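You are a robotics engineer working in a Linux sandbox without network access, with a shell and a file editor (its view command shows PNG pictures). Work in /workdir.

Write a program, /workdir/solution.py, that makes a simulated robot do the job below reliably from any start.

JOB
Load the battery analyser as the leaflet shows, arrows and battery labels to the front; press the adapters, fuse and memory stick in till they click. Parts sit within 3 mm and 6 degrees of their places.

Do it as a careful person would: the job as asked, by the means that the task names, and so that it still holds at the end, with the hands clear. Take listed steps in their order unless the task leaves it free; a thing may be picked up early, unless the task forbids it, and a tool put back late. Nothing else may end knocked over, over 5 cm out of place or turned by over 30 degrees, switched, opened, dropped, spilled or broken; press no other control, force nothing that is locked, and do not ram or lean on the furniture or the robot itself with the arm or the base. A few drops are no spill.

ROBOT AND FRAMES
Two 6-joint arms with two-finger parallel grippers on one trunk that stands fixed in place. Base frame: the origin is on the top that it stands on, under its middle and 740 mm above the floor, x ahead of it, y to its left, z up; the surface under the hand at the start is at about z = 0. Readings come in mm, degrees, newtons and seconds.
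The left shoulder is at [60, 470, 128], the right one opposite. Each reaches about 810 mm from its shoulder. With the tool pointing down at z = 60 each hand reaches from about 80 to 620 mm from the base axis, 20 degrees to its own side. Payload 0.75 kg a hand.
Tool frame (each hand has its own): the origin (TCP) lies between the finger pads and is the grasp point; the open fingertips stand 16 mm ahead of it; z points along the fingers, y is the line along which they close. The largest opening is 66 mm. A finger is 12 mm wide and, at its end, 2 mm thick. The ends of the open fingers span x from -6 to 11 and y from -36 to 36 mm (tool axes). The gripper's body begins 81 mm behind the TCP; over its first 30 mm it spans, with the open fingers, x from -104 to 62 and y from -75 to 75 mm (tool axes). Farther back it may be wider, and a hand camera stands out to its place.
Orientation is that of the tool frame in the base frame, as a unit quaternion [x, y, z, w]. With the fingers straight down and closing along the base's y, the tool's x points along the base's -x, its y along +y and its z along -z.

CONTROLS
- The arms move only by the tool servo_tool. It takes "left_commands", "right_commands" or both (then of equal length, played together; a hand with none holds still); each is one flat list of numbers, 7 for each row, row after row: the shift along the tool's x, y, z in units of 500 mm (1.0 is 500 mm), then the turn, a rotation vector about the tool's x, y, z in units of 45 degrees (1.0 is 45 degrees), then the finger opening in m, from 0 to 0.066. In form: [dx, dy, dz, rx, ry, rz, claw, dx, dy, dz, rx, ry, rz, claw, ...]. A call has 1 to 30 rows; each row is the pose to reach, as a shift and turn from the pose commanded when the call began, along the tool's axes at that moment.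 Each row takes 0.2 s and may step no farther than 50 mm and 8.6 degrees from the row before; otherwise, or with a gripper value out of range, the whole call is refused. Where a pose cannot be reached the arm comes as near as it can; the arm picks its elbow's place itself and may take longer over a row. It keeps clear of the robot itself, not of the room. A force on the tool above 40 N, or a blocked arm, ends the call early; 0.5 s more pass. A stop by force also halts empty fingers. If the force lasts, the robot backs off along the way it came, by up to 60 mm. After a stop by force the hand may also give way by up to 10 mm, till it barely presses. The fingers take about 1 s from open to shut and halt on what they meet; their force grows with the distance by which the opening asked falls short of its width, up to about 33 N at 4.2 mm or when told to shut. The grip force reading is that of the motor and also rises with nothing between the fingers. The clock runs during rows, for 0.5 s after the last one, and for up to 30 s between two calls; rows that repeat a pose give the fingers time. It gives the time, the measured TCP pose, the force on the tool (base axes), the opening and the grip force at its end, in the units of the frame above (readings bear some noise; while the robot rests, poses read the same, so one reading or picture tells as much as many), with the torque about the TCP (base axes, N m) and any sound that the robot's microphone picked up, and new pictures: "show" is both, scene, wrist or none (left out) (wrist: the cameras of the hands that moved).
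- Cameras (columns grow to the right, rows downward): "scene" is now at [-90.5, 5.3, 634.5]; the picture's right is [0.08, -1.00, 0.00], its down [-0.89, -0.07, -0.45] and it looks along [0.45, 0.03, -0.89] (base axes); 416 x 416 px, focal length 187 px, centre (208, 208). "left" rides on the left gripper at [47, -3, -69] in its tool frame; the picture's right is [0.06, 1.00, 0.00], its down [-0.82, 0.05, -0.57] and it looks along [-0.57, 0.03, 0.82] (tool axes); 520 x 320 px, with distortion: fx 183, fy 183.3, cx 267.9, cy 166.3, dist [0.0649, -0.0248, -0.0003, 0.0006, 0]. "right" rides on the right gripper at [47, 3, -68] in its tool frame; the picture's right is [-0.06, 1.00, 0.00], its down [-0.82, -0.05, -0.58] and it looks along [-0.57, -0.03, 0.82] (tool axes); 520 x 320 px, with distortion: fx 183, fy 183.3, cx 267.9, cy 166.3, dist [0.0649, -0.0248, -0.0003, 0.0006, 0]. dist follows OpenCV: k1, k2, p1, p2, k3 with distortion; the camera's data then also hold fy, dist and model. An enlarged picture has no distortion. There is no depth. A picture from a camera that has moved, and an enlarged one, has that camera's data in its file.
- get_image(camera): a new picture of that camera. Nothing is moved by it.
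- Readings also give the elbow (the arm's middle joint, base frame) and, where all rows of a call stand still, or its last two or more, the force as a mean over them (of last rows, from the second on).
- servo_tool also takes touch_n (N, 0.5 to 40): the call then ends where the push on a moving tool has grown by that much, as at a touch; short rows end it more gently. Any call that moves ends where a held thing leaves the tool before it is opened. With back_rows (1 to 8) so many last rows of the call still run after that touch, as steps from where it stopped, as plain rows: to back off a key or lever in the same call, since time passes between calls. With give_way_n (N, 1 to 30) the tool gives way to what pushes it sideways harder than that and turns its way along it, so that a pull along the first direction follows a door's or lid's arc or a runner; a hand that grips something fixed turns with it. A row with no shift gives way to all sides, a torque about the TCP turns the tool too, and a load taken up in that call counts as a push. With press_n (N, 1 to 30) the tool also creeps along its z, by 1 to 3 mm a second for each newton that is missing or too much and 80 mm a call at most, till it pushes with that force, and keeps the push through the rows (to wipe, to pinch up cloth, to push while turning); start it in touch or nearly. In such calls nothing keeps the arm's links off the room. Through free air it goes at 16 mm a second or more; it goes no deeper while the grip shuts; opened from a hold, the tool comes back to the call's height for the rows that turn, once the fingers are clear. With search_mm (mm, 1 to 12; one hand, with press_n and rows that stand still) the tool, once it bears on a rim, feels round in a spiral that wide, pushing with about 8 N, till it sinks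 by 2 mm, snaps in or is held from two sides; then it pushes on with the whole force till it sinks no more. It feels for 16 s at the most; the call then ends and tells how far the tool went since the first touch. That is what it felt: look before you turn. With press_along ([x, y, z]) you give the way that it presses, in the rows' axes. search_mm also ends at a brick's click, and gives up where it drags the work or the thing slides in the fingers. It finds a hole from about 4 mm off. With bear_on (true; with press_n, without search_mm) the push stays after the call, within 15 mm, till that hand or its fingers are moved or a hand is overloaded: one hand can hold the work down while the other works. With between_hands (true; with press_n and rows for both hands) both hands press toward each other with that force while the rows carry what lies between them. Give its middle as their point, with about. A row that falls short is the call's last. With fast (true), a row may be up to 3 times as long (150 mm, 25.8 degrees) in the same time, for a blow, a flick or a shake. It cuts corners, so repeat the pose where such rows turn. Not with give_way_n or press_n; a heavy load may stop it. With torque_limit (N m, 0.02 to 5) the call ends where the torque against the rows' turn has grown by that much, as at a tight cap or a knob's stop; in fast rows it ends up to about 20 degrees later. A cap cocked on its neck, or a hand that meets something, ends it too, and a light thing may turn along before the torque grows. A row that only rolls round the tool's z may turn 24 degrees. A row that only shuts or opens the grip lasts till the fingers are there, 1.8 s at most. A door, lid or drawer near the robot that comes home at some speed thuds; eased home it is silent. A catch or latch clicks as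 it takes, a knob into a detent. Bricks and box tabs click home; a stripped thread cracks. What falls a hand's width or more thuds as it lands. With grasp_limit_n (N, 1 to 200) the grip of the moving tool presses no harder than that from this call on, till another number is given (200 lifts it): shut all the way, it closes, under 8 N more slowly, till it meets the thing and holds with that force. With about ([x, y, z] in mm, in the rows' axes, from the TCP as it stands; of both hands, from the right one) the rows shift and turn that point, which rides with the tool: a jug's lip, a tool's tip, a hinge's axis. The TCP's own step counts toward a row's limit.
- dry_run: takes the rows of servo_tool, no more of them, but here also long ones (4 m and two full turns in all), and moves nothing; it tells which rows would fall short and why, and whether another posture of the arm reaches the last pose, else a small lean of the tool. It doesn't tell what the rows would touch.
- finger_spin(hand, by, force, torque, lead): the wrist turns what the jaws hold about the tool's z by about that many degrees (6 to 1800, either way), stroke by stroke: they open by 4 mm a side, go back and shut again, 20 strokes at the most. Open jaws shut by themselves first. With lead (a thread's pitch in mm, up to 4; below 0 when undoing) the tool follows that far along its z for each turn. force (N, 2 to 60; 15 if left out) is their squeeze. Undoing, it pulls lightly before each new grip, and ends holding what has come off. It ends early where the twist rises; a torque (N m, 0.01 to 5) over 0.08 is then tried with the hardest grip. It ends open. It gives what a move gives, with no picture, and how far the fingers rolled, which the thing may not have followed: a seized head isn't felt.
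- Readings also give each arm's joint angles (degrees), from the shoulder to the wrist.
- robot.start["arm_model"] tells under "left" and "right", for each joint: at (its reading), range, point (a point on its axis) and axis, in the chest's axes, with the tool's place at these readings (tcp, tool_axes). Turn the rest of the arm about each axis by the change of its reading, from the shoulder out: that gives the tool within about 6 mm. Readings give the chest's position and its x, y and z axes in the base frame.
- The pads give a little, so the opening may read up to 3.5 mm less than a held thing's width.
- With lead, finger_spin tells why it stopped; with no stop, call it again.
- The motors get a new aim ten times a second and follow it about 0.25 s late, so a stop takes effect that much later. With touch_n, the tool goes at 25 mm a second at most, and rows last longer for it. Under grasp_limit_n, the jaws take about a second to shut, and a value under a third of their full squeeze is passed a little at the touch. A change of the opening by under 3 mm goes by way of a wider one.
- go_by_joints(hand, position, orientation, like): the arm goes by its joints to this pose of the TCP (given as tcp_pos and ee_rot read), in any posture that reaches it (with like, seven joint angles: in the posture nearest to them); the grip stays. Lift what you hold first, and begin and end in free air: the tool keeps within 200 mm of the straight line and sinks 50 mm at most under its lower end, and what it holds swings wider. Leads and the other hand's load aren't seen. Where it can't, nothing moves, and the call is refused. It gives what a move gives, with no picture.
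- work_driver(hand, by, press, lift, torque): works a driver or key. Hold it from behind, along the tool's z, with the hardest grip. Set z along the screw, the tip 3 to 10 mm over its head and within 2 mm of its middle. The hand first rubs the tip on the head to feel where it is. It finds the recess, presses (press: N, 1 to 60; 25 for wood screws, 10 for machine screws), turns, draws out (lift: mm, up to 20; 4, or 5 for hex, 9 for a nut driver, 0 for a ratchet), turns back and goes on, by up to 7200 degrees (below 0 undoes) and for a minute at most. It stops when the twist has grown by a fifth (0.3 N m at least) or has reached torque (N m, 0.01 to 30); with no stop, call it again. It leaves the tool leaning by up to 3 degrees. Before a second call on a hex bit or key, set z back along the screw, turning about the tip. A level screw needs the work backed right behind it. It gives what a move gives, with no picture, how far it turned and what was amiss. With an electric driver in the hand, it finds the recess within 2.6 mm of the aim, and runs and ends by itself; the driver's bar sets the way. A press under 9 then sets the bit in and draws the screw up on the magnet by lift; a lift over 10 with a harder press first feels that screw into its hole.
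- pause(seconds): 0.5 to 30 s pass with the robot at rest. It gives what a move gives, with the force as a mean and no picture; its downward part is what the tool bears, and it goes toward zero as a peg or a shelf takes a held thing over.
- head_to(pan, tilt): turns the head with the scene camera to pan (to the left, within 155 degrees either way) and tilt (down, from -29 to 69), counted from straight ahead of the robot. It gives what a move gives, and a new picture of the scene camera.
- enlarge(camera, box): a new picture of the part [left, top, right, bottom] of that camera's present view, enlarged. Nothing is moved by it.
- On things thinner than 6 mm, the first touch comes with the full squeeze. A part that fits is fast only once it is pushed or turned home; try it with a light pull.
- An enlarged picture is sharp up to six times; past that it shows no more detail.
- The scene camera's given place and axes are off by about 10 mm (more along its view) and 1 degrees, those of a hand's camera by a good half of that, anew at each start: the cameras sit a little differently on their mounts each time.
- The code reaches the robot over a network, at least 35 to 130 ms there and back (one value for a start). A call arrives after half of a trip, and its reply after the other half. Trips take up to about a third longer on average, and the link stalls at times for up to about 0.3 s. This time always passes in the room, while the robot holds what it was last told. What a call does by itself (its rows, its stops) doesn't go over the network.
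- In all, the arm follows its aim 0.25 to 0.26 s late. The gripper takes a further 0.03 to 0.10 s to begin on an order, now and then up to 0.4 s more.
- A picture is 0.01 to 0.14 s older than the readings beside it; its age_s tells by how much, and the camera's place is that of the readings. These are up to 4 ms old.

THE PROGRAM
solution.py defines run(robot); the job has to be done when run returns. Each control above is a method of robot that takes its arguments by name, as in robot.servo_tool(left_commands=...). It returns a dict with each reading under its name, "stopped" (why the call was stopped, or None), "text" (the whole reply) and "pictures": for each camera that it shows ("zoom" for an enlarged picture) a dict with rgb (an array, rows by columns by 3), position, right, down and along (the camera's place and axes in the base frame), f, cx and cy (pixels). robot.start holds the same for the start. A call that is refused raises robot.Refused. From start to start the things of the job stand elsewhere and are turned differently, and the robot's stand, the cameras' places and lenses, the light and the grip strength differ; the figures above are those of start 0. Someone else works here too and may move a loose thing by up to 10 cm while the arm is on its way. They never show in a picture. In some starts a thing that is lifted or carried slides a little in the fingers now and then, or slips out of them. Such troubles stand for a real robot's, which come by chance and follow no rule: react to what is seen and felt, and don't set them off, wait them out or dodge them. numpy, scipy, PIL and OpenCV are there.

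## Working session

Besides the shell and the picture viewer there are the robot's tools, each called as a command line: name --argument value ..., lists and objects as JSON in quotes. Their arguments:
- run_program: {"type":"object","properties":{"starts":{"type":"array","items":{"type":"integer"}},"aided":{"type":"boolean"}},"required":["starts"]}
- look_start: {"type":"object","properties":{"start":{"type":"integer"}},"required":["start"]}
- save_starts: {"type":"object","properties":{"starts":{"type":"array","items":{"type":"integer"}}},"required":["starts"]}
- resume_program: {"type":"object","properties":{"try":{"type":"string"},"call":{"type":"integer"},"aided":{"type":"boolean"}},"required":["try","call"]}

Start 0 reads:
time_s: 0.0
left_tcp_pos: [286.5, 33.0, 240.1]
left_ee_rot: [0.003, 1.0, 0.008, -0.003]
left_force: [-0.6, 1.9, -0.9]
left_moment: [-0.02, -0.02, -0.02]
left_grip_width: 66.2
left_finger_force: 0.0
left_joint angles: [62.6, 31.9, 0.0, 40.9, 0.0, 108.2, 62.3]
left_elbow: [155.9, 285.4, 352.0]
right_tcp_pos: [333.6, -252.2, 269.0]
right_ee_rot: [-0.001, 1.0, -0.004, -0.003]
right_force: [-0.3, -0.8, -0.7]
right_moment: [0.01, -0.01, 0.0]
right_grip_width: 66.1
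right_finger_force: 0.0
right_joint angles: [38.6, -0.9, 0.0, 83.3, -0.2, 98.3, 38.4]
right_elbow: [103.4, -435.7, 428.1]
chest position: [0.0, -0.0, 128.1]
chest axes: [[1.0, -0.0002, 0.0], [0.0002, 1.0, 0.0], [0.0, 0.0, 1.0]]
head pan, tilt: [4.4, 63.2]
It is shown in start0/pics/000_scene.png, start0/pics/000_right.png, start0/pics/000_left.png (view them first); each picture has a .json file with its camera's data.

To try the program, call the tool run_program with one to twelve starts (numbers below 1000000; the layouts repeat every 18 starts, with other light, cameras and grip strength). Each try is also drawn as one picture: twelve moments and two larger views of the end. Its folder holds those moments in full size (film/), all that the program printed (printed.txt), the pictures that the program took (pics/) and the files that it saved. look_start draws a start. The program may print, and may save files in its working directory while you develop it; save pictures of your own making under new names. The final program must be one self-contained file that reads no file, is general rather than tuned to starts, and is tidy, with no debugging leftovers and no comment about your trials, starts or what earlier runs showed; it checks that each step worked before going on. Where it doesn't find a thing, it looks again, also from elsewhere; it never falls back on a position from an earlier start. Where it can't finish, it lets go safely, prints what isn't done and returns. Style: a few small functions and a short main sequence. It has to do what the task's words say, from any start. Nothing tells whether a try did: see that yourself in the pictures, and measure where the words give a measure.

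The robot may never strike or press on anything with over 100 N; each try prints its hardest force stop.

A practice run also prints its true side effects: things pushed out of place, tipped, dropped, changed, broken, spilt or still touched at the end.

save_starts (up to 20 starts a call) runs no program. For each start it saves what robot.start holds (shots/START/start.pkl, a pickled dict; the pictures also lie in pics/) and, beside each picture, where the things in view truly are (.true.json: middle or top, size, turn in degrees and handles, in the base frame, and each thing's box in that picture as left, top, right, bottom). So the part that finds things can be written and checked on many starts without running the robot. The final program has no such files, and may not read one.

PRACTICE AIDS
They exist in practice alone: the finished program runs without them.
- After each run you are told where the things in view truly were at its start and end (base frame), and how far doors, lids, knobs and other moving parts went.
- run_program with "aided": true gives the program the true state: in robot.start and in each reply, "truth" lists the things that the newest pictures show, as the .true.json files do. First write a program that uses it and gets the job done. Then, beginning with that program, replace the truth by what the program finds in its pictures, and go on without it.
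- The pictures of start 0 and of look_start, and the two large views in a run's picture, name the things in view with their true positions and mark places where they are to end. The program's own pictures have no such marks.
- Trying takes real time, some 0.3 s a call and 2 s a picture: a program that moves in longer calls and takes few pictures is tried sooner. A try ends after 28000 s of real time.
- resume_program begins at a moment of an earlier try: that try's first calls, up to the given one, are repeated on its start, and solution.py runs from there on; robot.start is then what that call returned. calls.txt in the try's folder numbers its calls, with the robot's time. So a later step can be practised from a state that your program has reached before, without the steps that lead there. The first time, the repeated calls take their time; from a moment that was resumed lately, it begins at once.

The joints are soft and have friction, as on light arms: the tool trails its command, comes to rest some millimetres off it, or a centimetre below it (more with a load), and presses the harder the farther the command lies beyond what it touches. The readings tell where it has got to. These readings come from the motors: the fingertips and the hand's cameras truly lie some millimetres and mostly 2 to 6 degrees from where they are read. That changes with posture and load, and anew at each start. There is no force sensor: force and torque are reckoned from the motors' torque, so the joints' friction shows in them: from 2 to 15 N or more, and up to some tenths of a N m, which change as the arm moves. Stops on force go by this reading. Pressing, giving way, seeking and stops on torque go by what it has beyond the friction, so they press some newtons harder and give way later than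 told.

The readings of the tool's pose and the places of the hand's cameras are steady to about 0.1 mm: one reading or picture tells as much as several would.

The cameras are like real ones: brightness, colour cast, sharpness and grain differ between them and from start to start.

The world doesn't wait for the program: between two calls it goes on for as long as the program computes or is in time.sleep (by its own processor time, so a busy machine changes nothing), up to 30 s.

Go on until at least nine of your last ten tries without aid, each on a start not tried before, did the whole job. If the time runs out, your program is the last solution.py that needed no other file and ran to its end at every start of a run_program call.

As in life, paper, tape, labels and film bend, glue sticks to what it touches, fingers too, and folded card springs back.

```bash
cd /workdir; ls -laR . | head -50; cat start0/pics/*.json; nproc; free -g; python3 -c "import cv2, scipy, numpy; print(cv2.__version__, scipy.__version__, numpy.__version__)"
```

```text
.:
total 16
drwxr-xr-x  4 agent agent 4096 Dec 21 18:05 .
drwxr-xr-x 22 root  root  4096 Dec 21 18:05 ..
drwxr-xr-x  2 agent agent 4096 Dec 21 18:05 pics
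drwxr-xr-x  3 agent agent 4096 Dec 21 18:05 start0

./pics:
total 8
drwxr-xr-x 2 agent agent 4096 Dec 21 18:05 .
drwxr-xr-x 4 agent agent 4096 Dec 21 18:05 ..

./start0:
total 12
drwxr-xr-x 3 agent agent 4096 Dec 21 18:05 .
drwxr-xr-x 4 agent agent 4096 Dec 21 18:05 ..
drwxr-xr-x 2 agent agent 4096 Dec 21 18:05 pics

./start0/pics:
total 660
drwxr-xr-x 2 agent agent   4096 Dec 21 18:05 .
drwxr-xr-x 3 agent agent   4096 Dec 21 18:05 ..
-rw-r--r-- 1 agent agent    273 Jan  1  1970 000_left.json
-rw-r--r-- 1 agent agent 212724 Jan  1  1970 000_left.png
-rw-r--r-- 1 agent agent    277 Jan  1  1970 000_right.json
-rw-r--r-- 1 agent agent 212079 Jan  1  1970 000_right.png
-rw-r--r-- 1 agent agent    190 Jan  1  1970 000_scene.json
-rw-r--r-- 1 agent agent 227881 Jan  1  1970 000_scene.png
{"position": [239.2, 29.9, 308.9], "right": [-0.0549, 0.9984, 0.0145], "down": [0.8206, 0.0369, 0.5702], "along": [0.5687, 0.0433, -0.8214], "f": 183.0, "cx": 267.9, "cy": 166.3, "fy": 183.3, "dist": [0.0649, -0.0248, -0.0003, 0.0006, 0], "model": "radial", "age_s": 0.077}{"position": [286.7, -248.3, 337.2], "right": [0.0579, 0.9983, -0.0111], "down": [0.8198, -0.0413, 0.5712], "along": [0.5697, -0.0422, -0.8208], "f": 183.0, "cx": 267.9, "cy": 166.3, "fy": 183.3, "dist": [0.0649, -0.0248, -0.0003, 0.0006, 0], "model": "radial", "age_s": 0.072}{"position": [-90.5, 5.3, 634.5], "right": [0.076, -0.9971, 0.0], "down": [-0.89, -0.0679, -0.4508], "along": [0.4495, 0.0343, -0.8926], "f": 186.9, "cx": 208.0, "cy": 208.0, "age_s": 0.079}2
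               total        used        free      shared  buff/cache   available
Mem:               3           0           3           0           0           3
Swap:              0           0           0
4.12.0 1.16.1 2.3.5
```

View /workdir/start0/pics/000_scene.png

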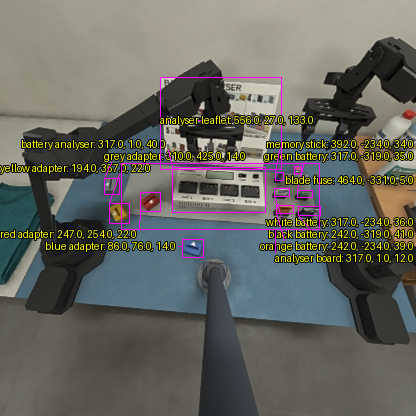

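View /workdir/start0/pics/000_right.png

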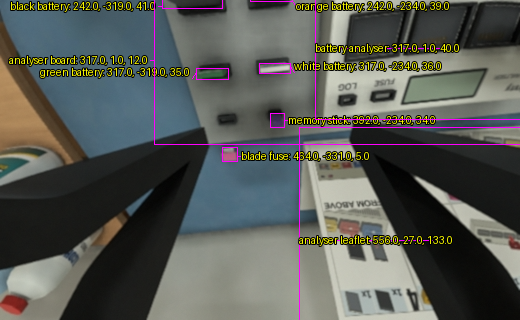

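View /workdir/start0/pics/000_left.png

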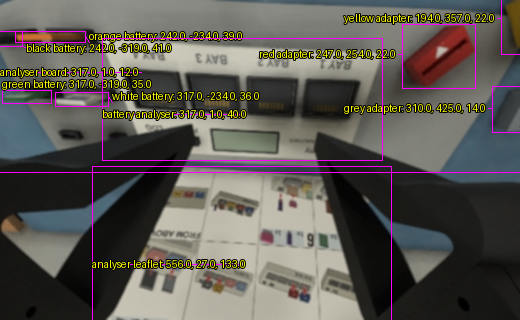

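save_starts --starts '[0,1,2,3,4,5,6,7,8,9,10,11,12,13,14,15,16,17]'

```text
shots/0: start.pkl, pics/000_scene.true.json, pics/000_right.true.json, pics/000_left.true.json
shots/1: start.pkl, pics/000_scene.true.json, pics/000_right.true.json, pics/000_left.true.json
shots/2: start.pkl, pics/000_scene.true.json, pics/000_right.true.json, pics/000_left.true.json
shots/3: start.pkl, pics/000_scene.true.json, pics/000_right.true.json, pics/000_left.true.json
shots/4: start.pkl, pics/000_scene.true.json, pics/000_right.true.json, pics/000_left.true.json
shots/5: start.pkl, pics/000_scene.true.json, pics/000_right.true.json, pics/000_left.true.json
shots/6: start.pkl, pics/000_scene.true.json, pics/000_right.true.json, pics/000_left.true.json
shots/7: start.pkl, pics/000_scene.true.json, pics/000_right.true.json, pics/000_left.true.json
shots/8: start.pkl, pics/000_scene.true.json, pics/000_right.true.json, pics/000_left.true.json
shots/9: start.pkl, pics/000_scene.true.json, pics/000_right.true.json, pics/000_left.true.json
shots/10: start.pkl, pics/000_scene.true.json, pics/000_right.true.json, pics/000_left.true.json
shots/11: start.pkl, pics/000_scene.true.json, pics/000_right.true.json, pics/000_left.true.json
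shots/12: start.pkl, pics/000_scene.true.json, pics/000_right.true.json, pics/000_left.true.json
shots/13: start.pkl, pics/000_scene.true.json, pics/000_right.true.json, pics/000_left.true.json
shots/14: start.pkl, pics/000_scene.true.json, pics/000_right.true.json, pics/000_left.true.json
shots/15: start.pkl, pics/000_scene.true.json, pics/000_right.true.json, pics/000_left.true.json
shots/16: start.pkl, pics/000_scene.true.json, pics/000_right.true.json, pics/000_left.true.json
shots/17: start.pkl, pics/000_scene.true.json, pics/000_right.true.json, pics/000_left.true.json
```

look_start --start 1

```text
time_s: 0.0
left_tcp_pos: [308.7, 171.6, 265.0]
left_ee_rot: [0.003, 1.0, 0.005, -0.004]
left_force: [0.1, -0.4, -0.3]
left_moment: [0.05, -0.01, 0.01]
left_grip_width: 66.0
left_finger_force: 0.1
left_joint angles: [50.2, 6.8, 0.0, 74.4, 0.0, 99.6, 49.9]
left_elbow: [122.4, 394.5, 416.5]
right_tcp_pos: [343.7, -79.7, 240.6]
right_ee_rot: [-0.002, 1.0, -0.007, -0.005]
right_force: [0.1, 1.2, 0.9]
right_moment: [-0.01, -0.02, 0.0]
right_grip_width: 65.9
right_finger_force: 0.0
right_joint angles: [54.0, 28.6, 0.0, 46.4, 0.1, 106.0, 53.7]
right_elbow: [174.7, -312.7, 362.8]
chest position: [-0.1, -0.1, 128.0]
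chest axes: [[1.0, -0.0002, 0.0], [0.0002, 1.0, 0.0], [0.0, 0.0, 1.0]]
head pan, tilt: [12.2, 63.0]
pictures: runs/002_start1/pics/000_scene.png, runs/002_start1/pics/000_right.png, runs/002_start1/pics/000_left.png
```

```bash
cd /workdir; ls shots/0 shots/0/pics; cat shots/0/pics/000_scene.true.json; echo; python3 -c "
import pickle
d=pickle.load(open('shots/0/start.pkl','rb'))
for k,v in d.items():
    if k=='pictures':
        for c,p in v.items(): print(c,{kk:(vv if kk!='rgb' else vv.shape) for kk,vv in p.items()})
    else: print(k,repr(v))
"
```

```text
shots/0:
pics
start.pkl

shots/0/pics:
000_left.json
000_left.png
000_left.true.json
000_right.json
000_right.png
000_right.true.json
000_scene.json
000_scene.png
000_scene.true.json
{"time_s": 0.0, "things": [{"name": "white battery", "centre": [317.0, -234.0, 36.0], "size": [39.0, 6.0, 56.0], "yaw": -90.0, "tilt": 0, "foot_top_z": [8.0, 64.0], "box": [274, 188, 289, 196]}, {"name": "black battery", "centre": [242.0, -319.0, 41.0], "size": [50.0, 6.0, 66.0], "yaw": -90.0, "tilt": 0, "foot_top_z": [8.0, 74.0], "box": [298, 206, 320, 215]}, {"name": "green battery", "centre": [317.0, -319.0, 35.0], "size": [34.0, 6.0, 53.0], "yaw": -90.0, "tilt": 0, "foot_top_z": [8.0, 61.0], "box": [297, 190, 312, 197]}, {"name": "orange battery", "centre": [242.0, -234.0, 39.0], "size": [44.0, 6.0, 61.0], "yaw": -90.0, "tilt": 0, "foot_top_z": [8.0, 69.0], "box": [276, 205, 293, 213]}, {"name": "blue adapter", "centre": [86.0, 76.0, 14.0], "size": [58.0, 40.0, 28.0], "yaw": 77.0, "tilt": 0, "foot_top_z": [0.0, 28.0], "box": [182, 239, 203, 257]}, {"name": "red adapter", "centre": [247.0, 254.0, 22.0], "size": [58.0, 40.0, 28.0], "yaw": -40.0, "tilt": 0, "foot_top_z": [8.0, 36.0], "box": [140, 192, 160, 211]}, {"name": "yellow adapter",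 "centre": [194.0, 357.0, 22.0], "size": [58.0, 40.0, 28.0], "yaw": -142.0, "tilt": 14, "foot_top_z": [0.0, 44.0], "box": [109, 203, 129, 223]}, {"name": "grey adapter", "centre": [310.0, 425.0, 14.0], "size": [58.0, 40.0, 28.0], "yaw": -169.0, "tilt": 0, "foot_top_z": [0.0, 28.0], "box": [104, 178, 119, 194]}, {"name": "memory stick", "centre": [392.0, -234.0, 34.0], "size": [18.0, 9.0, 52.0], "yaw": -90.0, "tilt": 0, "foot_top_z": [8.0, 60.0], "box": [275, 172, 283, 180]}, {"name": "blade fuse", "centre": [464.0, -331.0, 5.0], "size": [29.0, 9.0, 28.0], "yaw": -92.0, "tilt": 90, "foot_top_z": [0.0, 9.0], "box": [294, 166, 301, 173]}, {"name": "battery analyser", "centre": [317.0, 1.0, 40.0], "size": [330.0, 150.0, 63.0], "yaw": -90.0, "tilt": 0, "foot_top_z": [8.0, 71.0], "box": [172, 167, 265, 212]}, {"name": "analyser board", "centre": [317.0, 1.0, 12.0], "size": [740.0, 240.0, 24.0], "yaw": -90.0, "tilt": 0, "foot_top_z": [0.0, 24.0], "box": [121, 163, 319, 229]}, {"name": "analyser leaflet", "centre": [556.0, 27.0, 133.0], "size": [420.0, 193.0, 265.0], "yaw": -92.0, "tilt": 0, "foot_top_z": [0.0, 265.0], "box": [160, 77, 281, 169]}]}
stopped None
text 'time_s: 0.0\nleft_tcp_pos: [286.5, 33.0, 240.1]\nleft_ee_rot: [0.003, 1.0, 0.008, -0.003]\nleft_force: [-0.6, 1.9, -0.9]\nleft_moment: [-0.02, -0.02, -0.02]\nleft_grip_width: 66.2\nleft_finger_force: 0.0\nleft_joint angles: [62.6, 31.9, 0.0, 40.9, 0.0, 108.2, 62.3]\nleft_elbow: [155.9, 285.4, 352.0]\nright_tcp_pos: [333.6, -252.2, 269.0]\nright_ee_rot: [-0.001, 1.0, -0.004, -0.003]\nright_force: [-0.3, -0.8, -0.7]\nright_moment: [0.01, -0.01, 0.0]\nright_grip_width: 66.1\nright_finger_force: 0.0\nright_joint angles: [38.6, -0.9, 0.0, 83.3, -0.2, 98.3, 38.4]\nright_elbow: [103.4, -435.7, 428.1]\nchest position: [0.0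, -0.0, 128.1]\nchest axes: [[1.0, -0.0002, 0.0], [0.0002, 1.0, 0.0], [0.0, 0.0, 1.0]]\nhead pan, tilt: [4.4, 63.2]'
time_s 0.0
left_tcp_pos [286.5, 33.0, 240.1]
left_ee_rot [0.003, 1.0, 0.008, -0.003]
left_force [-0.6, 1.9, -0.9]
left_moment [-0.02, -0.02, -0.02]
left_grip_width 66.2
left_finger_force 0.0
left_joint angles [62.6, 31.9, 0.0, 40.9, 0.0, 108.2, 62.3]
left_elbow [155.9, 285.4, 352.0]
right_tcp_pos [333.6, -252.2, 269.0]
right_ee_rot [-0.001, 1.0, -0.004, -0.003]
right_force [-0.3, -0.8, -0.7]
right_moment [0.01, -0.01, 0.0]
right_grip_width 66.1
right_finger_force 0.0
right_joint angles [38.6, -0.9, 0.0, 83.3, -0.2, 98.3, 38.4]
right_elbow [103.4, -435.7, 428.1]
chest position [0.0, -0.0, 128.1]
chest axes [[1.0, -0.0002, 0.0], [0.0002, 1.0, 0.0], [0.0, 0.0, 1.0]]
head pan, tilt [4.4, 63.2]
scene {'position': array([-90.5,   5.3, 634.5]), 'right': array([ 0.076 , -0.9971,  0.    ]), 'down': array([-0.89  , -0.0679, -0.4508]), 'along': array([ 0.4495,  0.0343, -0.8926]), 'f': 186.9, 'cx': 208.0, 'cy': 208.0, 'age_s': 0.079, 'rgb': (416, 416, 3)}
right {'position': array([ 286.7, -248.3,  337.2]), 'right': array([ 0.0579,  0.9983, -0.0111]), 'down': array([ 0.8198, -0.0413,  0.5712]), 'along': array([ 0.5697, -0.0422, -0.8208]), 'f': 183.0, 'cx': 267.9, 'cy': 166.3, 'fy': 183.3, 'dist': array([ 0.0649, -0.0248, -0.0003,  0.0006,  0.    ]), 'model': 'radial', 'age_s': 0.072, 'rgb': (320, 520, 3)}
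left {'position': array([239.2,  29.9, 308.9]), 'right': array([-0.0549,  0.9984,  0.0145]), 'down': array([0.8206, 0.0369, 0.5702]), 'along': array([ 0.5687,  0.0433, -0.8214]), 'f': 183.0, 'cx': 267.9, 'cy': 166.3, 'fy': 183.3, 'dist': array([ 0.0649, -0.0248, -0.0003,  0.0006,  0.    ]), 'model': 'radial', 'age_s': 0.077, 'rgb': (320, 520, 3)}
arm_model {'left': {'at': [62.6, 31.87, 0.0, 40.94, 0.02, 108.2, 62.29], 'range': [[-175.0, 175.0], [-104.0, 70.0], [0.0, 0.0], [2.0, 178.0], [-175.0, 175.0], [-105.0, 126.0], [-175.0, 175.0]], 'point': [[60.0, 470.0, -48.0], [60.0, 470.0, 0.0], [60.0, 470.0, 0.0], [156.2, 284.5, 223.4], [244.1, 114.9, 282.5], [288.1, 30.0, 312.1], [287.2, 31.7, 207.3]], 'axis': [[0.0, 0.0, -1.0], [0.8878, 0.4602, 0.0], [0.0, 0.0, 0.0], [0.8878, 0.4602, 0.0], [-0.4396, 0.8481, -0.2956], [0.8879, 0.4601, -0.0003], [0.0083, -0.0155, 0.9998]], 'slides': [False, False, False, False, False, False, False], 'tcp': [286.5, 33.1, 112.3], 'tool_axes': [[-1.0, 0.0047, 0.0076], [0.0048, 0.9999, 0.0155], [-0.0075, 0.0155, -0.9999]]}, 'right': {'at': [38.62, -0.95, 0.0, 83.35, -0.16, 98.27, 38.43], 'range': [[-175.0, 175.0], [-104.0, 70.0], [0.0, 0.0], [2.0, 178.0], [-175.0, 175.0], [-105.0, 126.0], [-175.0, 175.0]], 'point': [[60.0, -470.0, -48.0], [60.0, -470.0, 0.0], [60.0, -470.0, 0.0], [102.6, -435.9, 301.0], [257.5, -312.2, 327.4], [335.0, -250.3, 340.7], [334.2, -251.3, 235.9]], 'axis': [[0.0, 0.0, 1.0], [-0.6241, 0.7813, 0.0], [0.0, 0.0, 0.0], [-0.6241, 0.7813, 0.0], [0.7745, 0.6186, 0.1323], [-0.6238, 0.7816, -0.0028], [-0.0073, -0.0095, -0.9999]], 'slides': [False, False, False, False, False, False, False], 'tcp': [333.6, -252.2, 140.9], 'tool_axes': [[-1.0, -0.002, 0.0066], [-0.0021, 1.0, -0.0095], [-0.0066, -0.0095, -0.9999]]}}
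```

```bash
cd /workdir; mkdir -p view; python3 -c "
from PIL import Image
import numpy as np
for k in range(2):
    W=Image.new('RGB',(416*3,416*3))
    for i in range(9):
        W.paste(Image.open(f'shots/{i+9*k}/pics/000_scene.png'),(416*(i%3),416*(i//3)))
    W.save(f'view/scenes{k}.png')
"
```

```text
(no output)
```

View /workdir/view/scenes0.png

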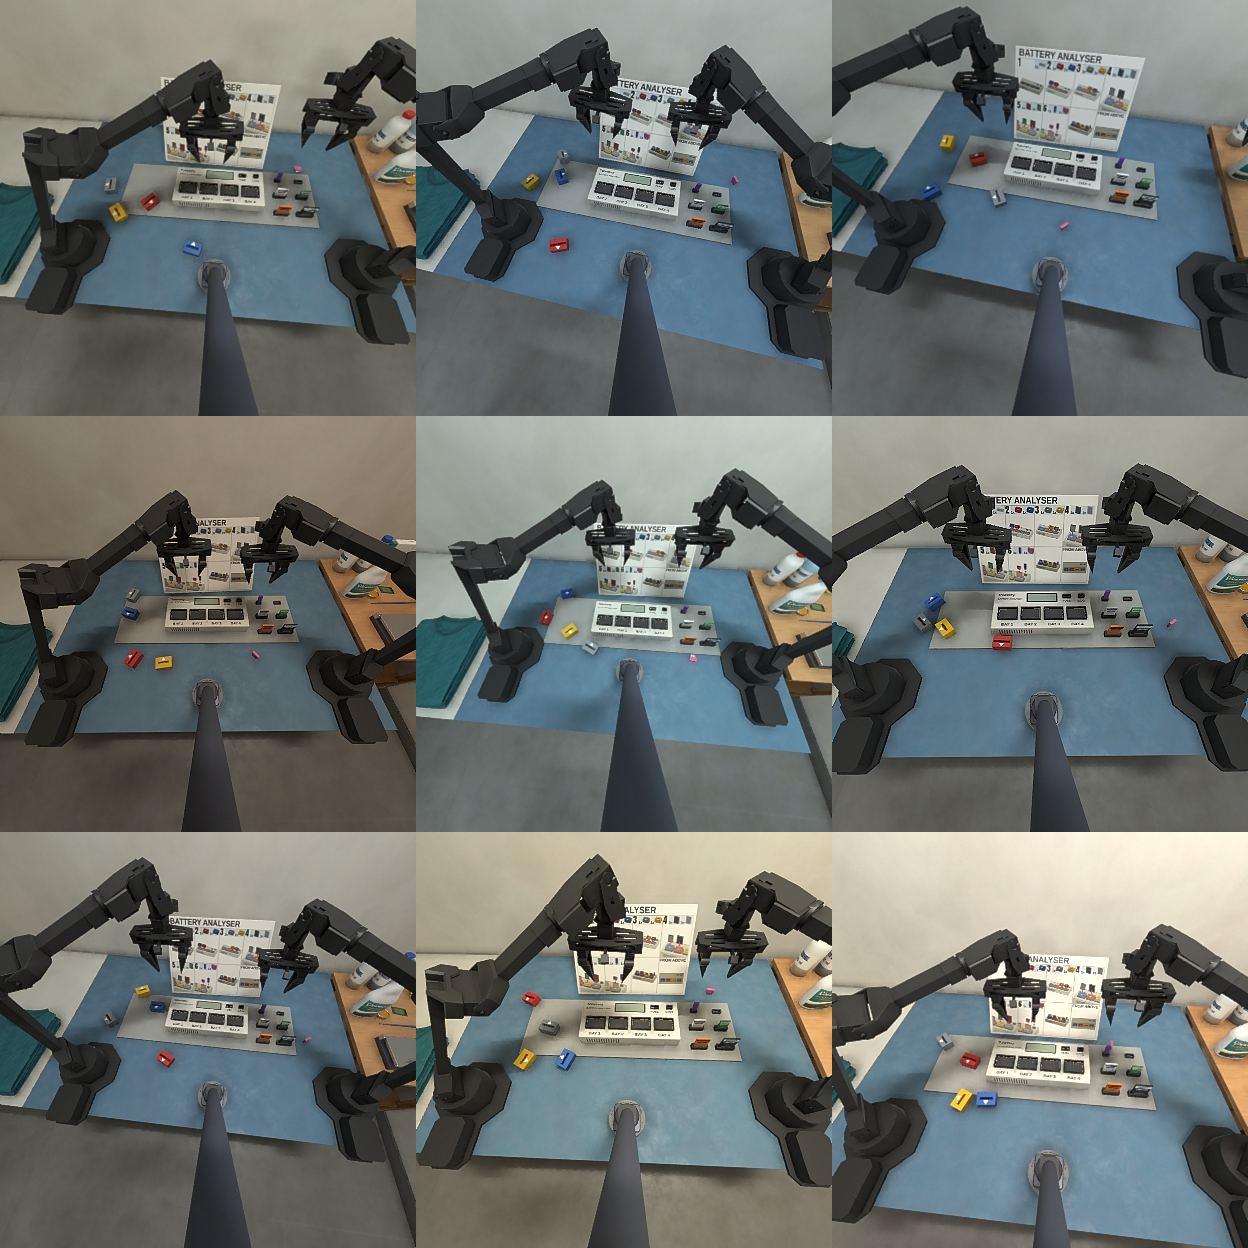

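View /workdir/view/scenes1.png

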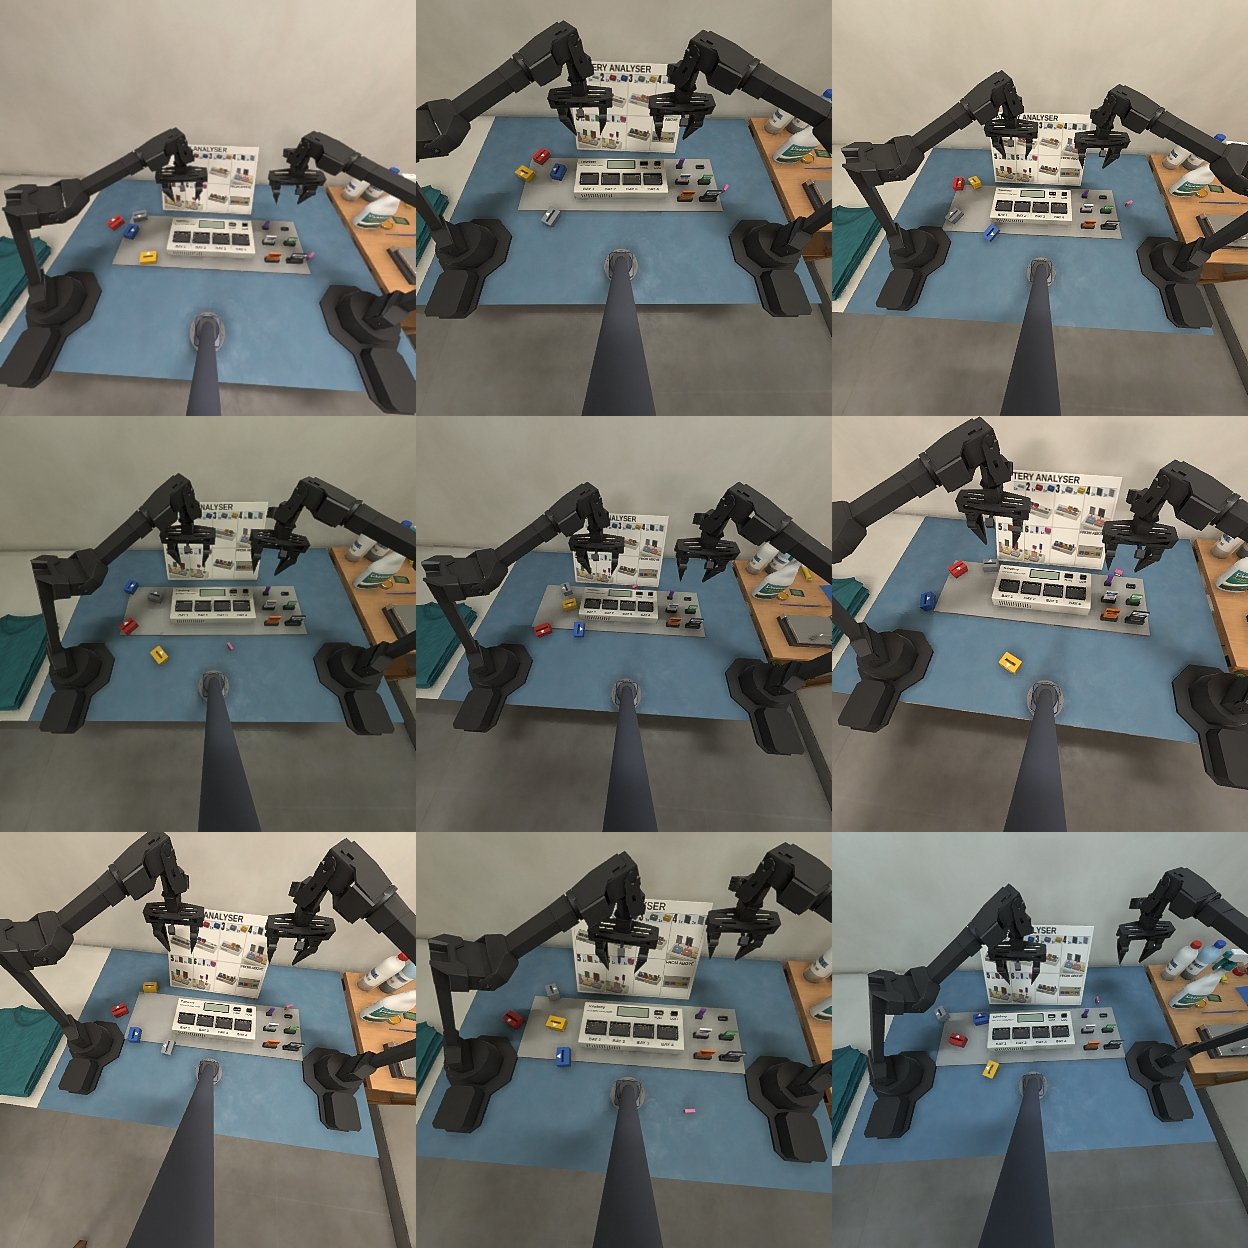

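```bash
cd /workdir; python3 -c "
import json,pickle
T={}
for s in range(18):
    d={}
    for c in ['scene','left','right']:
        for t in json.load(open(f'shots/{s}/pics/000_{c}.true.json'))['things']:
            d[t['name']]=t
    T[s]=d
names=sorted({n for d in T.values() for n in d})
for n in names:
    print(n)
    for s in range(18):
        t=T[s].get(n)
        if t: print('  ',s,t['centre'],t['size'],t['yaw'],t['tilt'],t['foot_top_z'],{k:v for k,v in t.items() if k not in('name','centre','size','yaw','tilt','foot_top_z','box')})
        else: print('  ',s,None)
for s in range(18):
    d=pickle.load(open(f'shots/{s}/start.pkl','rb'))
    p=d['pictures']['scene']
    print(s,p['position'],p['f'],d['head pan, tilt'],d['left_tcp_pos'],d['right_tcp_pos'],d['arm_model']['left']['point'][1],d['chest position'],d['pictures']['left']['f'])
" | cut -c1-170 > view/truth.txt; grep -v '^  ' view/truth.txt | head -40; for n in 'battery analyser' 'blade fuse' 'analyser leaflet' 'memory stick' 'white battery'; do grep -A18 "^$n" view/truth.txt; done
```

```text
analyser board
analyser leaflet
battery analyser
black battery
blade fuse
blue adapter
green battery
grey adapter
memory stick
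orange battery
red adapter
white battery
yellow adapter
0 [-90.5   5.3 634.5] 186.9 [4.4, 63.2] [286.5, 33.0, 240.1] [333.6, -252.2, 269.0] [60.0, 470.0, 0.0] [0.0, -0.0, 128.1] 183.0
1 [-91.6  14.8 634.7] 178.8 [12.2, 63.0] [308.7, 171.6, 265.0] [343.7, -79.7, 240.6] [60.0, 470.0, 0.0] [-0.1, -0.1, 128.0] 183.0
2 [-91.2  12.9 634.7] 200.4 [10.7, 63.0] [348.6, 230.0, 241.6] [396.0, -470.4, 236.1] [60.0, 470.0, 0.0] [0.1, 0.1, 127.9] 183.0
3 [-86.5   0.7 637.8] 170.8 [0.5, 60.5] [344.9, 70.5, 239.8] [310.9, -166.8, 241.7] [60.0, 470.0, 0.0] [-0.1, 0.1, 128.2] 183.0
4 [-91.3   5.6 633.9] 155.5 [4.6, 63.7] [341.1, 88.6, 240.1] [308.6, -171.8, 276.0] [60.0, 470.0, 0.0] [0.1, 0.1, 128.0] 183.0
5 [-83.8  -0.9 640.4] 209.7 [-0.7, 58.5] [319.9, 147.5, 241.4] [315.3, -158.2, 241.9] [60.0, 470.0, 0.0] [0.1, 0.2, 128.0] 183.0
6 [-89.9   7.4 635.1] 169.9 [6.0, 62.7] [311.7, 165.5, 289.2] [316.4, -156.7, 241.4] [60.0, 470.0, 0.0] [-0.0, 0.0, 128.2] 183.0
7 [-86.7   3.3 637.8] 209.4 [2.6, 60.6] [284.2, 48.9, 280.8] [348.1, -230.2, 242.2] [60.0, 470.0, 0.0] [0.0, -0.1, 127.9] 183.0
8 [-74.3   7.5 651.6] 214.7 [5.0, 50.6] [335.1, 109.8, 241.0] [313.7, -161.5, 266.3] [60.0, 470.0, 0.0] [-0.0, 0.0, 128.1] 183.0
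9 [-72.8   2.8 653.3] 178.1 [1.9, 49.5] [339.2, 95.6, 240.6] [341.1, -240.3, 242.4] [60.0, 470.0, 0.0] [0.0, 0.0, 127.9] 183.0
10 [-91.2   1.6 633.7] 186.7 [1.3, 63.8] [339.3, 94.5, 240.1] [321.5, -144.4, 241.5] [60.0, 470.0, 0.0] [0.0, 0.2, 128.0] 183.0
11 [-86.9   3.3 637.5] 162.9 [2.6, 60.8] [336.3, 106.9, 261.8] [317.0, -154.6, 241.3] [60.0, 470.0, 0.0] [-0.0, 0.1, 128.0] 183.0
12 [-9.070e+01 -6.000e-01  6.342e+02] 175.6 [-0.6, 63.5] [346.2, 68.1, 240.5] [314.8, -160.6, 241.7] [60.0, 470.0, 0.0] [-0.1, -0.0, 128.1] 183.0
13 [-85.    5.  639.4] 167.2 [3.8, 59.3] [335.8, 106.5, 262.3] [304.5, -178.9, 282.7] [60.0, 470.0, 0.0] [-0.1, 0.1, 128.0] 183.0
14 [-89.6   9.6 635.6] 210.2 [7.8, 62.3] [317.9, 154.6, 276.5] [314.2, -160.2, 241.6] [60.0, 470.0, 0.0] [-0.1, -0.2, 128.1] 183.0
15 [-99.1   7.9 628.1] 157.9 [7.3, 68.8] [326.8, 133.1, 276.6] [305.5, -176.8, 287.7] [60.0, 470.0, 0.0] [-0.2, -0.0, 128.0] 183.0
16 [-96.    5.7 630.2] 200.3 [5.0, 66.9] [286.0, 32.7, 240.2] [348.4, -229.5, 242.1] [60.0, 470.0, 0.0] [-0.1, -0.0, 127.9] 183.0
17 [-92.8  -2.7 632.4] 166.5 [-2.3, 64.9] [287.6, 17.0, 240.3] [366.9, -343.3, 242.5] [60.0, 470.0, 0.0] [0.1, -0.1, 128.0] 183.0
battery analyser
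   0 [317.0, 1.0, 40.0] [330.0, 150.0, 63.0] -90.0 0 [8.0, 71.0] {}
   1 [267.0, 51.0, 40.0] [330.0, 150.0, 63.0] -90.0 0 [8.0, 71.0] {}
   2 [367.0, 51.0, 40.0] [330.0, 150.0, 63.0] -90.0 0 [8.0, 71.0] {}
   3 [317.0, 1.0, 40.0] [330.0, 150.0, 63.0] -90.0 0 [8.0, 71.0] {}
   4 [217.0, 1.0, 40.0] [330.0, 150.0, 63.0] -90.0 0 [8.0, 71.0] {}
   5 [317.0, 1.0, 40.0] [330.0, 150.0, 63.0] -90.0 0 [8.0, 71.0] {}
   6 [317.0, 51.0, 40.0] [330.0, 150.0, 63.0] -90.0 0 [8.0, 71.0] {}
   7 [317.0, 1.0, 40.0] [330.0, 150.0, 63.0] -90.0 0 [8.0, 71.0] {}
   8 [317.0, 51.0, 40.0] [330.0, 150.0, 63.0] -90.0 0 [8.0, 71.0] {}
   9 [317.0, 1.0, 40.0] [330.0, 150.0, 63.0] -90.0 0 [8.0, 71.0] {}
   10 [317.0, 1.0, 40.0] [330.0, 150.0, 63.0] -90.0 0 [8.0, 71.0] {}
   11 [267.0, 51.0, 40.0] [330.0, 150.0, 63.0] -90.0 0 [8.0, 71.0] {}
   12 [317.0, 1.0, 40.0] [330.0, 150.0, 63.0] -90.0 0 [8.0, 71.0] {}
   13 [367.0, 51.0, 40.0] [330.0, 150.0, 63.0] -90.0 0 [8.0, 71.0] {}
   14 [367.0, 51.0, 40.0] [330.0, 150.0, 63.0] -90.0 0 [8.0, 71.0] {}
   15 [217.0, 1.0, 40.0] [330.0, 150.0, 63.0] -90.0 0 [8.0, 71.0] {}
   16 [217.0, 1.0, 40.0] [330.0, 150.0, 63.0] -90.0 0 [8.0, 71.0] {}
   17 [217.0, 1.0, 40.0] [330.0, 150.0, 63.0] -90.0 0 [8.0, 71.0] {}
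blade fuse
   0 [464.0, -331.0, 5.0] [29.0, 9.0, 28.0] -92.0 90 [0.0, 9.0] {}
   1 [423.0, -340.0, 14.0] [29.0, 9.0, 28.0] -161.0 0 [0.0, 28.0] {}
   2 [160.0, -18.0, 14.0] [29.0, 9.0, 28.0] 135.0 0 [0.0, 28.0] {}
   3 [141.0, -181.0, 14.0] [29.0, 9.0, 28.0] -141.0 0 [0.0, 28.0] {}
   4 [80.0, -256.0, 5.0] [29.0, 9.0, 28.0] 79.0 90 [0.0, 9.0] {}
   5 [282.0, -445.0, 14.0] [29.0, 9.0, 28.0] 124.0 0 [0.0, 28.0] {}
   6 [267.0, -365.0, 14.0] [29.0, 9.0, 28.0] 123.0 0 [0.0, 28.0] {}
   7 [487.0, -310.0, 14.0] [29.0, 9.0, 28.0] -99.0 0 [0.0, 28.0] {}
   8 [425.0, -204.0, 22.0] [29.0, 9.0, 28.0] 167.0 0 [8.0, 36.0] {}
   9 [264.0, -386.0, 14.0] [29.0, 9.0, 28.0] 130.0 0 [0.0, 28.0] {}
   10 [284.0, -392.0, 14.0] [29.0, 9.0, 28.0] 144.0 0 [0.0, 28.0] {}
   11 [312.0, -377.0, 14.0] [29.0, 9.0, 28.0] -59.0 0 [0.0, 28.0] {}
   12 [143.0, -63.0, 14.0] [29.0, 9.0, 28.0] -150.0 0 [0.0, 28.0] {}
   13 [484.0, -16.0, 22.0] [29.0, 9.0, 28.0] -54.0 0 [8.0, 36.0] {}
   14 [508.0, -228.0, 5.0] [29.0, 9.0, 28.0] -108.0 90 [0.0, 9.0] {}
   15 [331.0, -315.0, 22.0] [29.0, 9.0, 28.0] -64.0 0 [8.0, 36.0] {}
   16 [-30.0, -181.0, 14.0] [29.0, 9.0, 28.0] -84.0 0 [0.0, 28.0] {}
   17 [370.0, -306.0, 15.0] [29.0, 9.0, 28.0] -174.0 90 [0.0, 29.0] {}
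analyser leaflet
   0 [556.0, 27.0, 133.0] [420.0, 193.0, 265.0] -92.0 0 [0.0, 265.0] {}
   1 [522.0, 32.0, 133.0] [420.0, 193.0, 265.0] -92.0 0 [0.0, 265.0] {}
   2 [612.0, 33.0, 133.0] [420.0, 193.0, 265.0] -89.0 0 [0.0, 265.0] {}
   3 [560.0, -2.0, 133.0] [420.0, 193.0, 265.0] -88.0 0 [0.0, 265.0] {}
   4 [469.0, -33.0, 133.0] [420.0, 193.0, 265.0] -88.0 0 [0.0, 265.0] {}
   5 [573.0, 25.0, 133.0] [420.0, 193.0, 265.0] -91.0 0 [0.0, 265.0] {}
   6 [568.0, 34.0, 133.0] [420.0, 193.0, 265.0] -87.0 0 [0.0, 265.0] {}
   7 [569.0, 1.0, 133.0] [420.0, 193.0, 265.0] -89.0 0 [0.0, 265.0] {}
   8 [557.0, 51.0, 133.0] [420.0, 193.0, 265.0] -90.0 0 [0.0, 265.0] {}
   9 [571.0, 27.0, 133.0] [420.0, 193.0, 265.0] -91.0 0 [0.0, 265.0] {}
   10 [576.0, -23.0, 133.0] [420.0, 193.0, 265.0] -92.0 0 [0.0, 265.0] {}
   11 [507.0, 35.0, 133.0] [420.0, 193.0, 265.0] -91.0 0 [0.0, 265.0] {}
   12 [578.0, -1.0, 133.0] [420.0, 193.0, 265.0] -91.0 0 [0.0, 265.0] {}
   13 [613.0, 76.0, 133.0] [420.0, 193.0, 265.0] -91.0 0 [0.0, 265.0] {}
   14 [610.0, 45.0, 133.0] [420.0, 193.0, 265.0] -90.0 0 [0.0, 265.0] {}
   15 [476.0, 22.0, 133.0] [420.0, 193.0, 265.0] -92.0 0 [0.0, 265.0] {}
   16 [465.0, 5.0, 133.0] [420.0, 193.0, 265.0] -90.0 0 [0.0, 265.0] {}
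   17 [464.0, -27.0, 133.0] [420.0, 193.0, 265.0] -94.0 0 [0.0, 265.0] {}
memory stick
   0 [392.0, -234.0, 34.0] [18.0, 9.0, 52.0] -90.0 0 [8.0, 60.0] {}
   1 [342.0, -184.0, 34.0] [18.0, 9.0, 52.0] -90.0 0 [8.0, 60.0] {}
   2 [442.0, -184.0, 34.0] [18.0, 9.0, 52.0] -90.0 0 [8.0, 60.0] {}
   3 [392.0, -234.0, 34.0] [18.0, 9.0, 52.0] -90.0 0 [8.0, 60.0] {}
   4 [292.0, -234.0, 34.0] [18.0, 9.0, 52.0] -90.0 0 [8.0, 60.0] {}
   5 [392.0, -234.0, 34.0] [18.0, 9.0, 52.0] -90.0 0 [8.0, 60.0] {}
   6 [392.0, -184.0, 34.0] [18.0, 9.0, 52.0] -90.0 0 [8.0, 60.0] {}
   7 [392.0, -234.0, 34.0] [18.0, 9.0, 52.0] -90.0 0 [8.0, 60.0] {}
   8 [392.0, -184.0, 34.0] [18.0, 9.0, 52.0] -90.0 0 [8.0, 60.0] {}
   9 [392.0, -234.0, 34.0] [18.0, 9.0, 52.0] -90.0 0 [8.0, 60.0] {}
   10 [392.0, -234.0, 34.0] [18.0, 9.0, 52.0] -90.0 0 [8.0, 60.0] {}
   11 [342.0, -184.0, 34.0] [18.0, 9.0, 52.0] -90.0 0 [8.0, 60.0] {}
   12 [392.0, -234.0, 34.0] [18.0, 9.0, 52.0] -90.0 0 [8.0, 60.0] {}
   13 [442.0, -184.0, 34.0] [18.0, 9.0, 52.0] -90.0 0 [8.0, 60.0] {}
   14 [442.0, -184.0, 34.0] [18.0, 9.0, 52.0] -90.0 0 [8.0, 60.0] {}
   15 [292.0, -234.0, 34.0] [18.0, 9.0, 52.0] -90.0 0 [8.0, 60.0] {}
   16 [292.0, -234.0, 34.0] [18.0, 9.0, 52.0] -90.0 0 [8.0, 60.0] {}
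   17 [292.0, -234.0, 34.0] [18.0, 9.0, 52.0] -90.0 0 [8.0, 60.0] {}
white battery
   0 [317.0, -234.0, 36.0] [39.0, 6.0, 56.0] -90.0 0 [8.0, 64.0] {}
   1 [267.0, -184.0, 36.0] [39.0, 6.0, 56.0] -90.0 0 [8.0, 64.0] {}
   2 [367.0, -184.0, 36.0] [39.0, 6.0, 56.0] -90.0 0 [8.0, 64.0] {}
   3 [317.0, -234.0, 36.0] [39.0, 6.0, 56.0] -90.0 0 [8.0, 64.0] {}
   4 [217.0, -234.0, 36.0] [39.0, 6.0, 56.0] -90.0 0 [8.0, 64.0] {}
   5 [317.0, -234.0, 36.0] [39.0, 6.0, 56.0] -90.0 0 [8.0, 64.0] {}
   6 [317.0, -184.0, 36.0] [39.0, 6.0, 56.0] -90.0 0 [8.0, 64.0] {}
   7 [317.0, -234.0, 36.0] [39.0, 6.0, 56.0] -90.0 0 [8.0, 64.0] {}
   8 [317.0, -184.0, 36.0] [39.0, 6.0, 56.0] -90.0 0 [8.0, 64.0] {}
   9 [317.0, -234.0, 36.0] [39.0, 6.0, 56.0] -90.0 0 [8.0, 64.0] {}
   10 [317.0, -234.0, 36.0] [39.0, 6.0, 56.0] -90.0 0 [8.0, 64.0] {}
   11 [267.0, -184.0, 36.0] [39.0, 6.0, 56.0] -90.0 0 [8.0, 64.0] {}
   12 [317.0, -234.0, 36.0] [39.0, 6.0, 56.0] -90.0 0 [8.0, 64.0] {}
   13 [367.0, -184.0, 36.0] [39.0, 6.0, 56.0] -90.0 0 [8.0, 64.0] {}
   14 [367.0, -184.0, 36.0] [39.0, 6.0, 56.0] -90.0 0 [8.0, 64.0] {}
   15 [217.0, -234.0, 36.0] [39.0, 6.0, 56.0] -90.0 0 [8.0, 64.0] {}
   16 [217.0, -234.0, 36.0] [39.0, 6.0, 56.0] -90.0 0 [8.0, 64.0] {}
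   17 [217.0, -234.0, 36.0] [39.0, 6.0, 56.0] -90.0 0 [8.0, 64.0] {}
```

```bash
cd /workdir; cat > solution.py <<'E'
import numpy as np, pickle
from PIL import Image
def run(robot):
    print([a for a in dir(robot) if not a.startswith('_')])
    print(robot.start.get('truth'))
    r=robot.head_to(pan=0,tilt=40)
    print(r['text'])
    r=robot.enlarge(camera='scene',box=[140,130,280,270])
    print(r['text'], {k:(v if k!='rgb' else v.shape) for k,v in r['pictures']['zoom'].items()})
    for b in ([140,140,210,210],[200,140,270,210],[140,190,210,260],[200,190,270,260],[150,250,220,320],[200,250,270,320],[250,250,320,320]):
        r=robot.enlarge(camera='scene',box=b)
E
```

```text
(no output)
```

run_program --starts '[2]' --aided true

```text
start 2: the program ran to its end; ended at 2 s after 9 calls; force stops 0; side effects: none; picture: runs/003_start2/film.png
truly, at the start (base frame, mm): white battery middle [367.0, -184.0, 36.0], turned -90.0 degrees; black battery middle [292.0, -269.0, 41.0], turned -90.0 degrees; green battery middle [367.0, -269.0, 35.0], turned -90.0 degrees; orange battery middle [292.0, -184.0, 39.0], turned -90.0 degrees; blue adapter middle [196.0, 458.0, 14.0], turned 136.0 degrees; red adapter middle [362.0, 340.0, 22.0], turned 120.0 degrees; yellow adapter middle [422.0, 490.0, 14.0], turned -173.0 degrees; grey adapter middle [220.0, 218.0, 18.0], turned -147.0 degrees; memory stick middle [442.0, -184.0, 34.0], turned -90.0 degrees; blade fuse middle [160.0, -18.0, 14.0], turned 135.0 degrees; battery analyser middle [367.0, 51.0, 40.0], turned -90.0 degrees; analyser board middle [367.0, 51.0, 12.0], turned -90.0 degrees; analyser leaflet middle [612.0, 33.0, 133.0], turned -89.0 degrees
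truly, at the end (base frame, mm): white battery middle [367.0, -184.0, 36.0], turned -90.0 degrees; black battery middle [292.0, -269.0, 41.0], turned -90.0 degrees; green battery middle [367.0, -269.0, 35.0], turned -90.0 degrees; orange battery middle [292.0, -184.0, 39.0], turned -90.0 degrees; blue adapter middle [196.0, 458.0, 14.0], turned 136.0 degrees; red adapter middle [362.0, 340.0, 22.0], turned 120.0 degrees; yellow adapter middle [422.0, 490.0, 14.0], turned -173.0 degrees; grey adapter middle [220.0, 218.0, 18.0], turned -147.0 degrees; memory stick middle [442.0, -184.0, 34.0], turned -90.0 degrees; blade fuse middle [160.0, -18.0, 14.0], turned 135.0 degrees; battery analyser middle [367.0, 51.0, 40.0], turned -90.0 degrees; analyser board middle [367.0, 51.0, 12.0], turned -90.0 degrees; analyser leaflet middle [612.0, 33.0, 133.0], turned -89.0 degrees
0], 'size': [34.0, 6.0, 53.0], 'yaw': -90.0, 'tilt': 0, 'foot_top_z': [8.0, 61.0]}, {'name': 'orange battery', 'centre': [292.0, -184.0, 39.0], 'size': [44.0, 6.0, 61.0], 'yaw': -90.0, 'tilt': 0, 'foot_top_z': [8.0, 69.0]}, {'name': 'blue adapter', 'centre': [196.0, 458.0, 14.0], 'size': [58.0, 40.0, 28.0], 'yaw': 136.0, 'tilt': 0, 'foot_top_z': [0.0, 28.0]}, {'name': 'red adapter', 'centre': [362.0, 340.0, 22.0], 'size': [58.0, 40.0, 28.0], 'yaw': 120.0, 'tilt': 0, 'foot_top_z': [8.0, 36.0]}, {'name': 'yellow adapter', 'centre': [422.0, 490.0, 14.0], 'size': [58.0, 40.0, 28.0], 'yaw': -173.0, 'tilt': 0, 'foot_top_z': [0.0, 28.0]}, {'name': 'grey adapter', 'centre': [220.0, 218.0, 18.0], 'size': [58.0, 40.0, 28.0], 'yaw': -147.0, 'tilt': 8, 'foot_top_z': [0.0, 37.0]}, {'name': 'memory stick', 'centre': [442.0, -184.0, 34.0], 'size': [18.0, 9.0, 52.0], 'yaw': -90.0, 'tilt': 0, 'foot_top_z': [8.0, 60.0]},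 {'name': 'blade fuse', 'centre': [160.0, -18.0, 14.0], 'size': [29.0, 9.0, 28.0], 'yaw': 135.0, 'tilt': 0, 'foot_top_z': [0.0, 28.0]}, {'name': 'battery analyser', 'centre': [367.0, 51.0, 40.0], 'size': [330.0, 150.0, 63.0], 'yaw': -90.0, 'tilt': 0, 'foot_top_z': [8.0, 71.0]}, {'name': 'analyser board', 'centre': [367.0, 51.0, 12.0], 'size': [740.0, 240.0, 24.0], 'yaw': -90.0, 'tilt': 0, 'foot_top_z': [0.0, 24.0]}, {'name': 'analyser leaflet', 'centre': [612.0, 33.0, 133.0], 'size': [420.0, 193.0, 265.0], 'yaw': -89.0, 'tilt': 0, 'foot_top_z': [0.0, 265.0]}]
time_s: 1.4
left_tcp_pos: [348.3, 229.7, 241.6]
left_ee_rot: [0.001, 1.0, 0.004, -0.006]
left_force: [2.4, -2.5, 1.0]
left_moment: [0.17, 0.05, -0.02]
left_grip_width: 66.0
left_finger_force: 0.1
left_joint angles: [39.8, 3.8, 0.0, 82.8, 0.1, 94.4, 39.6]
left_elbow: [123.1, 417.9, 426.1]
right_tcp_pos: [396.0, -470.2, 236.1]
right_ee_rot: [-0.002, 1.0, -0.001, -0.006]
right_force: [0.3, -0.2, 0.8]
right_moment: [-0.12, 0.07, 0.02]
right_grip_width: 66.0
right_finger_force: 0.0
right_joint angles: [0.0, -3.9, 0.0, 93.1, -0.1, 91.6, -0.2]
right_elbow: [99.9, -466.8, 431.2]
chest position: [0.1, 0.1, 127.9]
chest axes: [[1.0, 0.0, 0.0], [0.0, 1.0, 0.0], [0.0, 0.0, 1.0]]
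head pan, tilt: [0.1, 40.0]
2.97 times; it has an f, cx and cy of its own {'position': array([-6.340e+01,  1.000e-01,  6.686e+02]), 'right': array([ 0.0012, -1.    ,  0.    ]), 'down': array([-0.6423, -0.0008, -0.7665]), 'along': array([ 0.7665,  0.0009, -0.6423]), 'f': 595.6, 'cx': 202.1, 'cy': 231.8, 'age_s': 0.053, 'rgb': (416, 416, 3)}
```

```bash
cd /workdir; ls -R runs/003_start2 | head -60; cat runs/003_start2/calls.txt; head -c 600 runs/003_start2/printed.txt; python3 -c "
from PIL import Image
import glob
fs=sorted(glob.glob('runs/003_start2/pics/*.png'))
print(fs)
fs=[f for f in fs if '000_' not in f]
W=Image.new('RGB',(416*3,416*3))
for i,f in enumerate(fs[:9]): W.paste(Image.open(f),(416*(i%3),416*(i//3)))
W.save('view/a.png')
"
```

```text
runs/003_start2:
calls.txt
film
film.png
pics
printed.txt
solution.py

runs/003_start2/film:
00_0s.png
01_0s.png
02_0s.png
03_1s.png
04_1s.png
05_1s.png
06_1s.png
07_1s.png
08_1s.png
09_2s.png
10_2s.png
11_2s.png

runs/003_start2/pics:
000_left.json
000_left.png
000_right.json
000_right.png
000_scene.json
000_scene.png
001_scene.json
001_scene.png
002_zoom.json
002_zoom.png
003_zoom.json
003_zoom.png
004_zoom.json
004_zoom.png
005_zoom.json
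005_zoom.png
006_zoom.json
006_zoom.png
007_zoom.json
007_zoom.png
008_zoom.json
008_zoom.png
009_zoom.json
009_zoom.png
1 1.4 s head_to
2 1.4 s enlarge
3 1.5 s enlarge
4 1.5 s enlarge
5 1.6 s enlarge
6 1.7 s enlarge
7 1.7 s enlarge
8 1.8 s enlarge
9 1.9 s enlarge
['Refused', 'start']
[{'name': 'white battery', 'centre': [367.0, -184.0, 36.0], 'size': [39.0, 6.0, 56.0], 'yaw': -90.0, 'tilt': 0, 'foot_top_z': [8.0, 64.0]}, {'name': 'black battery', 'centre': [292.0, -269.0, 41.0], 'size': [50.0, 6.0, 66.0], 'yaw': -90.0, 'tilt': 0, 'foot_top_z': [8.0, 74.0]}, {'name': 'green battery', 'centre': [367.0, -269.0, 35.0], 'size': [34.0, 6.0, 53.0], 'yaw': -90.0, 'tilt': 0, 'foot_top_z': [8.0, 61.0]}, {'name': 'orange battery', 'centre': [292.0, -184.0, 39.0], 'size': [44.0, 6.0, 61.0], 'yaw': -90.0, 'tilt': 0, 'foot_top_z': [8.0, 69.0]}, {'name': 'blue adapte['runs/003_start2/pics/000_left.png', 'runs/003_start2/pics/000_right.png', 'runs/003_start2/pics/000_scene.png', 'runs/003_start2/pics/001_scene.png', 'runs/003_start2/pics/002_zoom.png', 'runs/003_start2/pics/003_zoom.png', 'runs/003_start2/pics/004_zoom.png', 'runs/003_start2/pics/005_zoom.png', 'runs/003_start2/pics/006_zoom.png', 'runs/003_start2/pics/007_zoom.png', 'runs/003_start2/pics/008_zoom.png', 'runs/003_start2/pics/009_zoom.png']
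```

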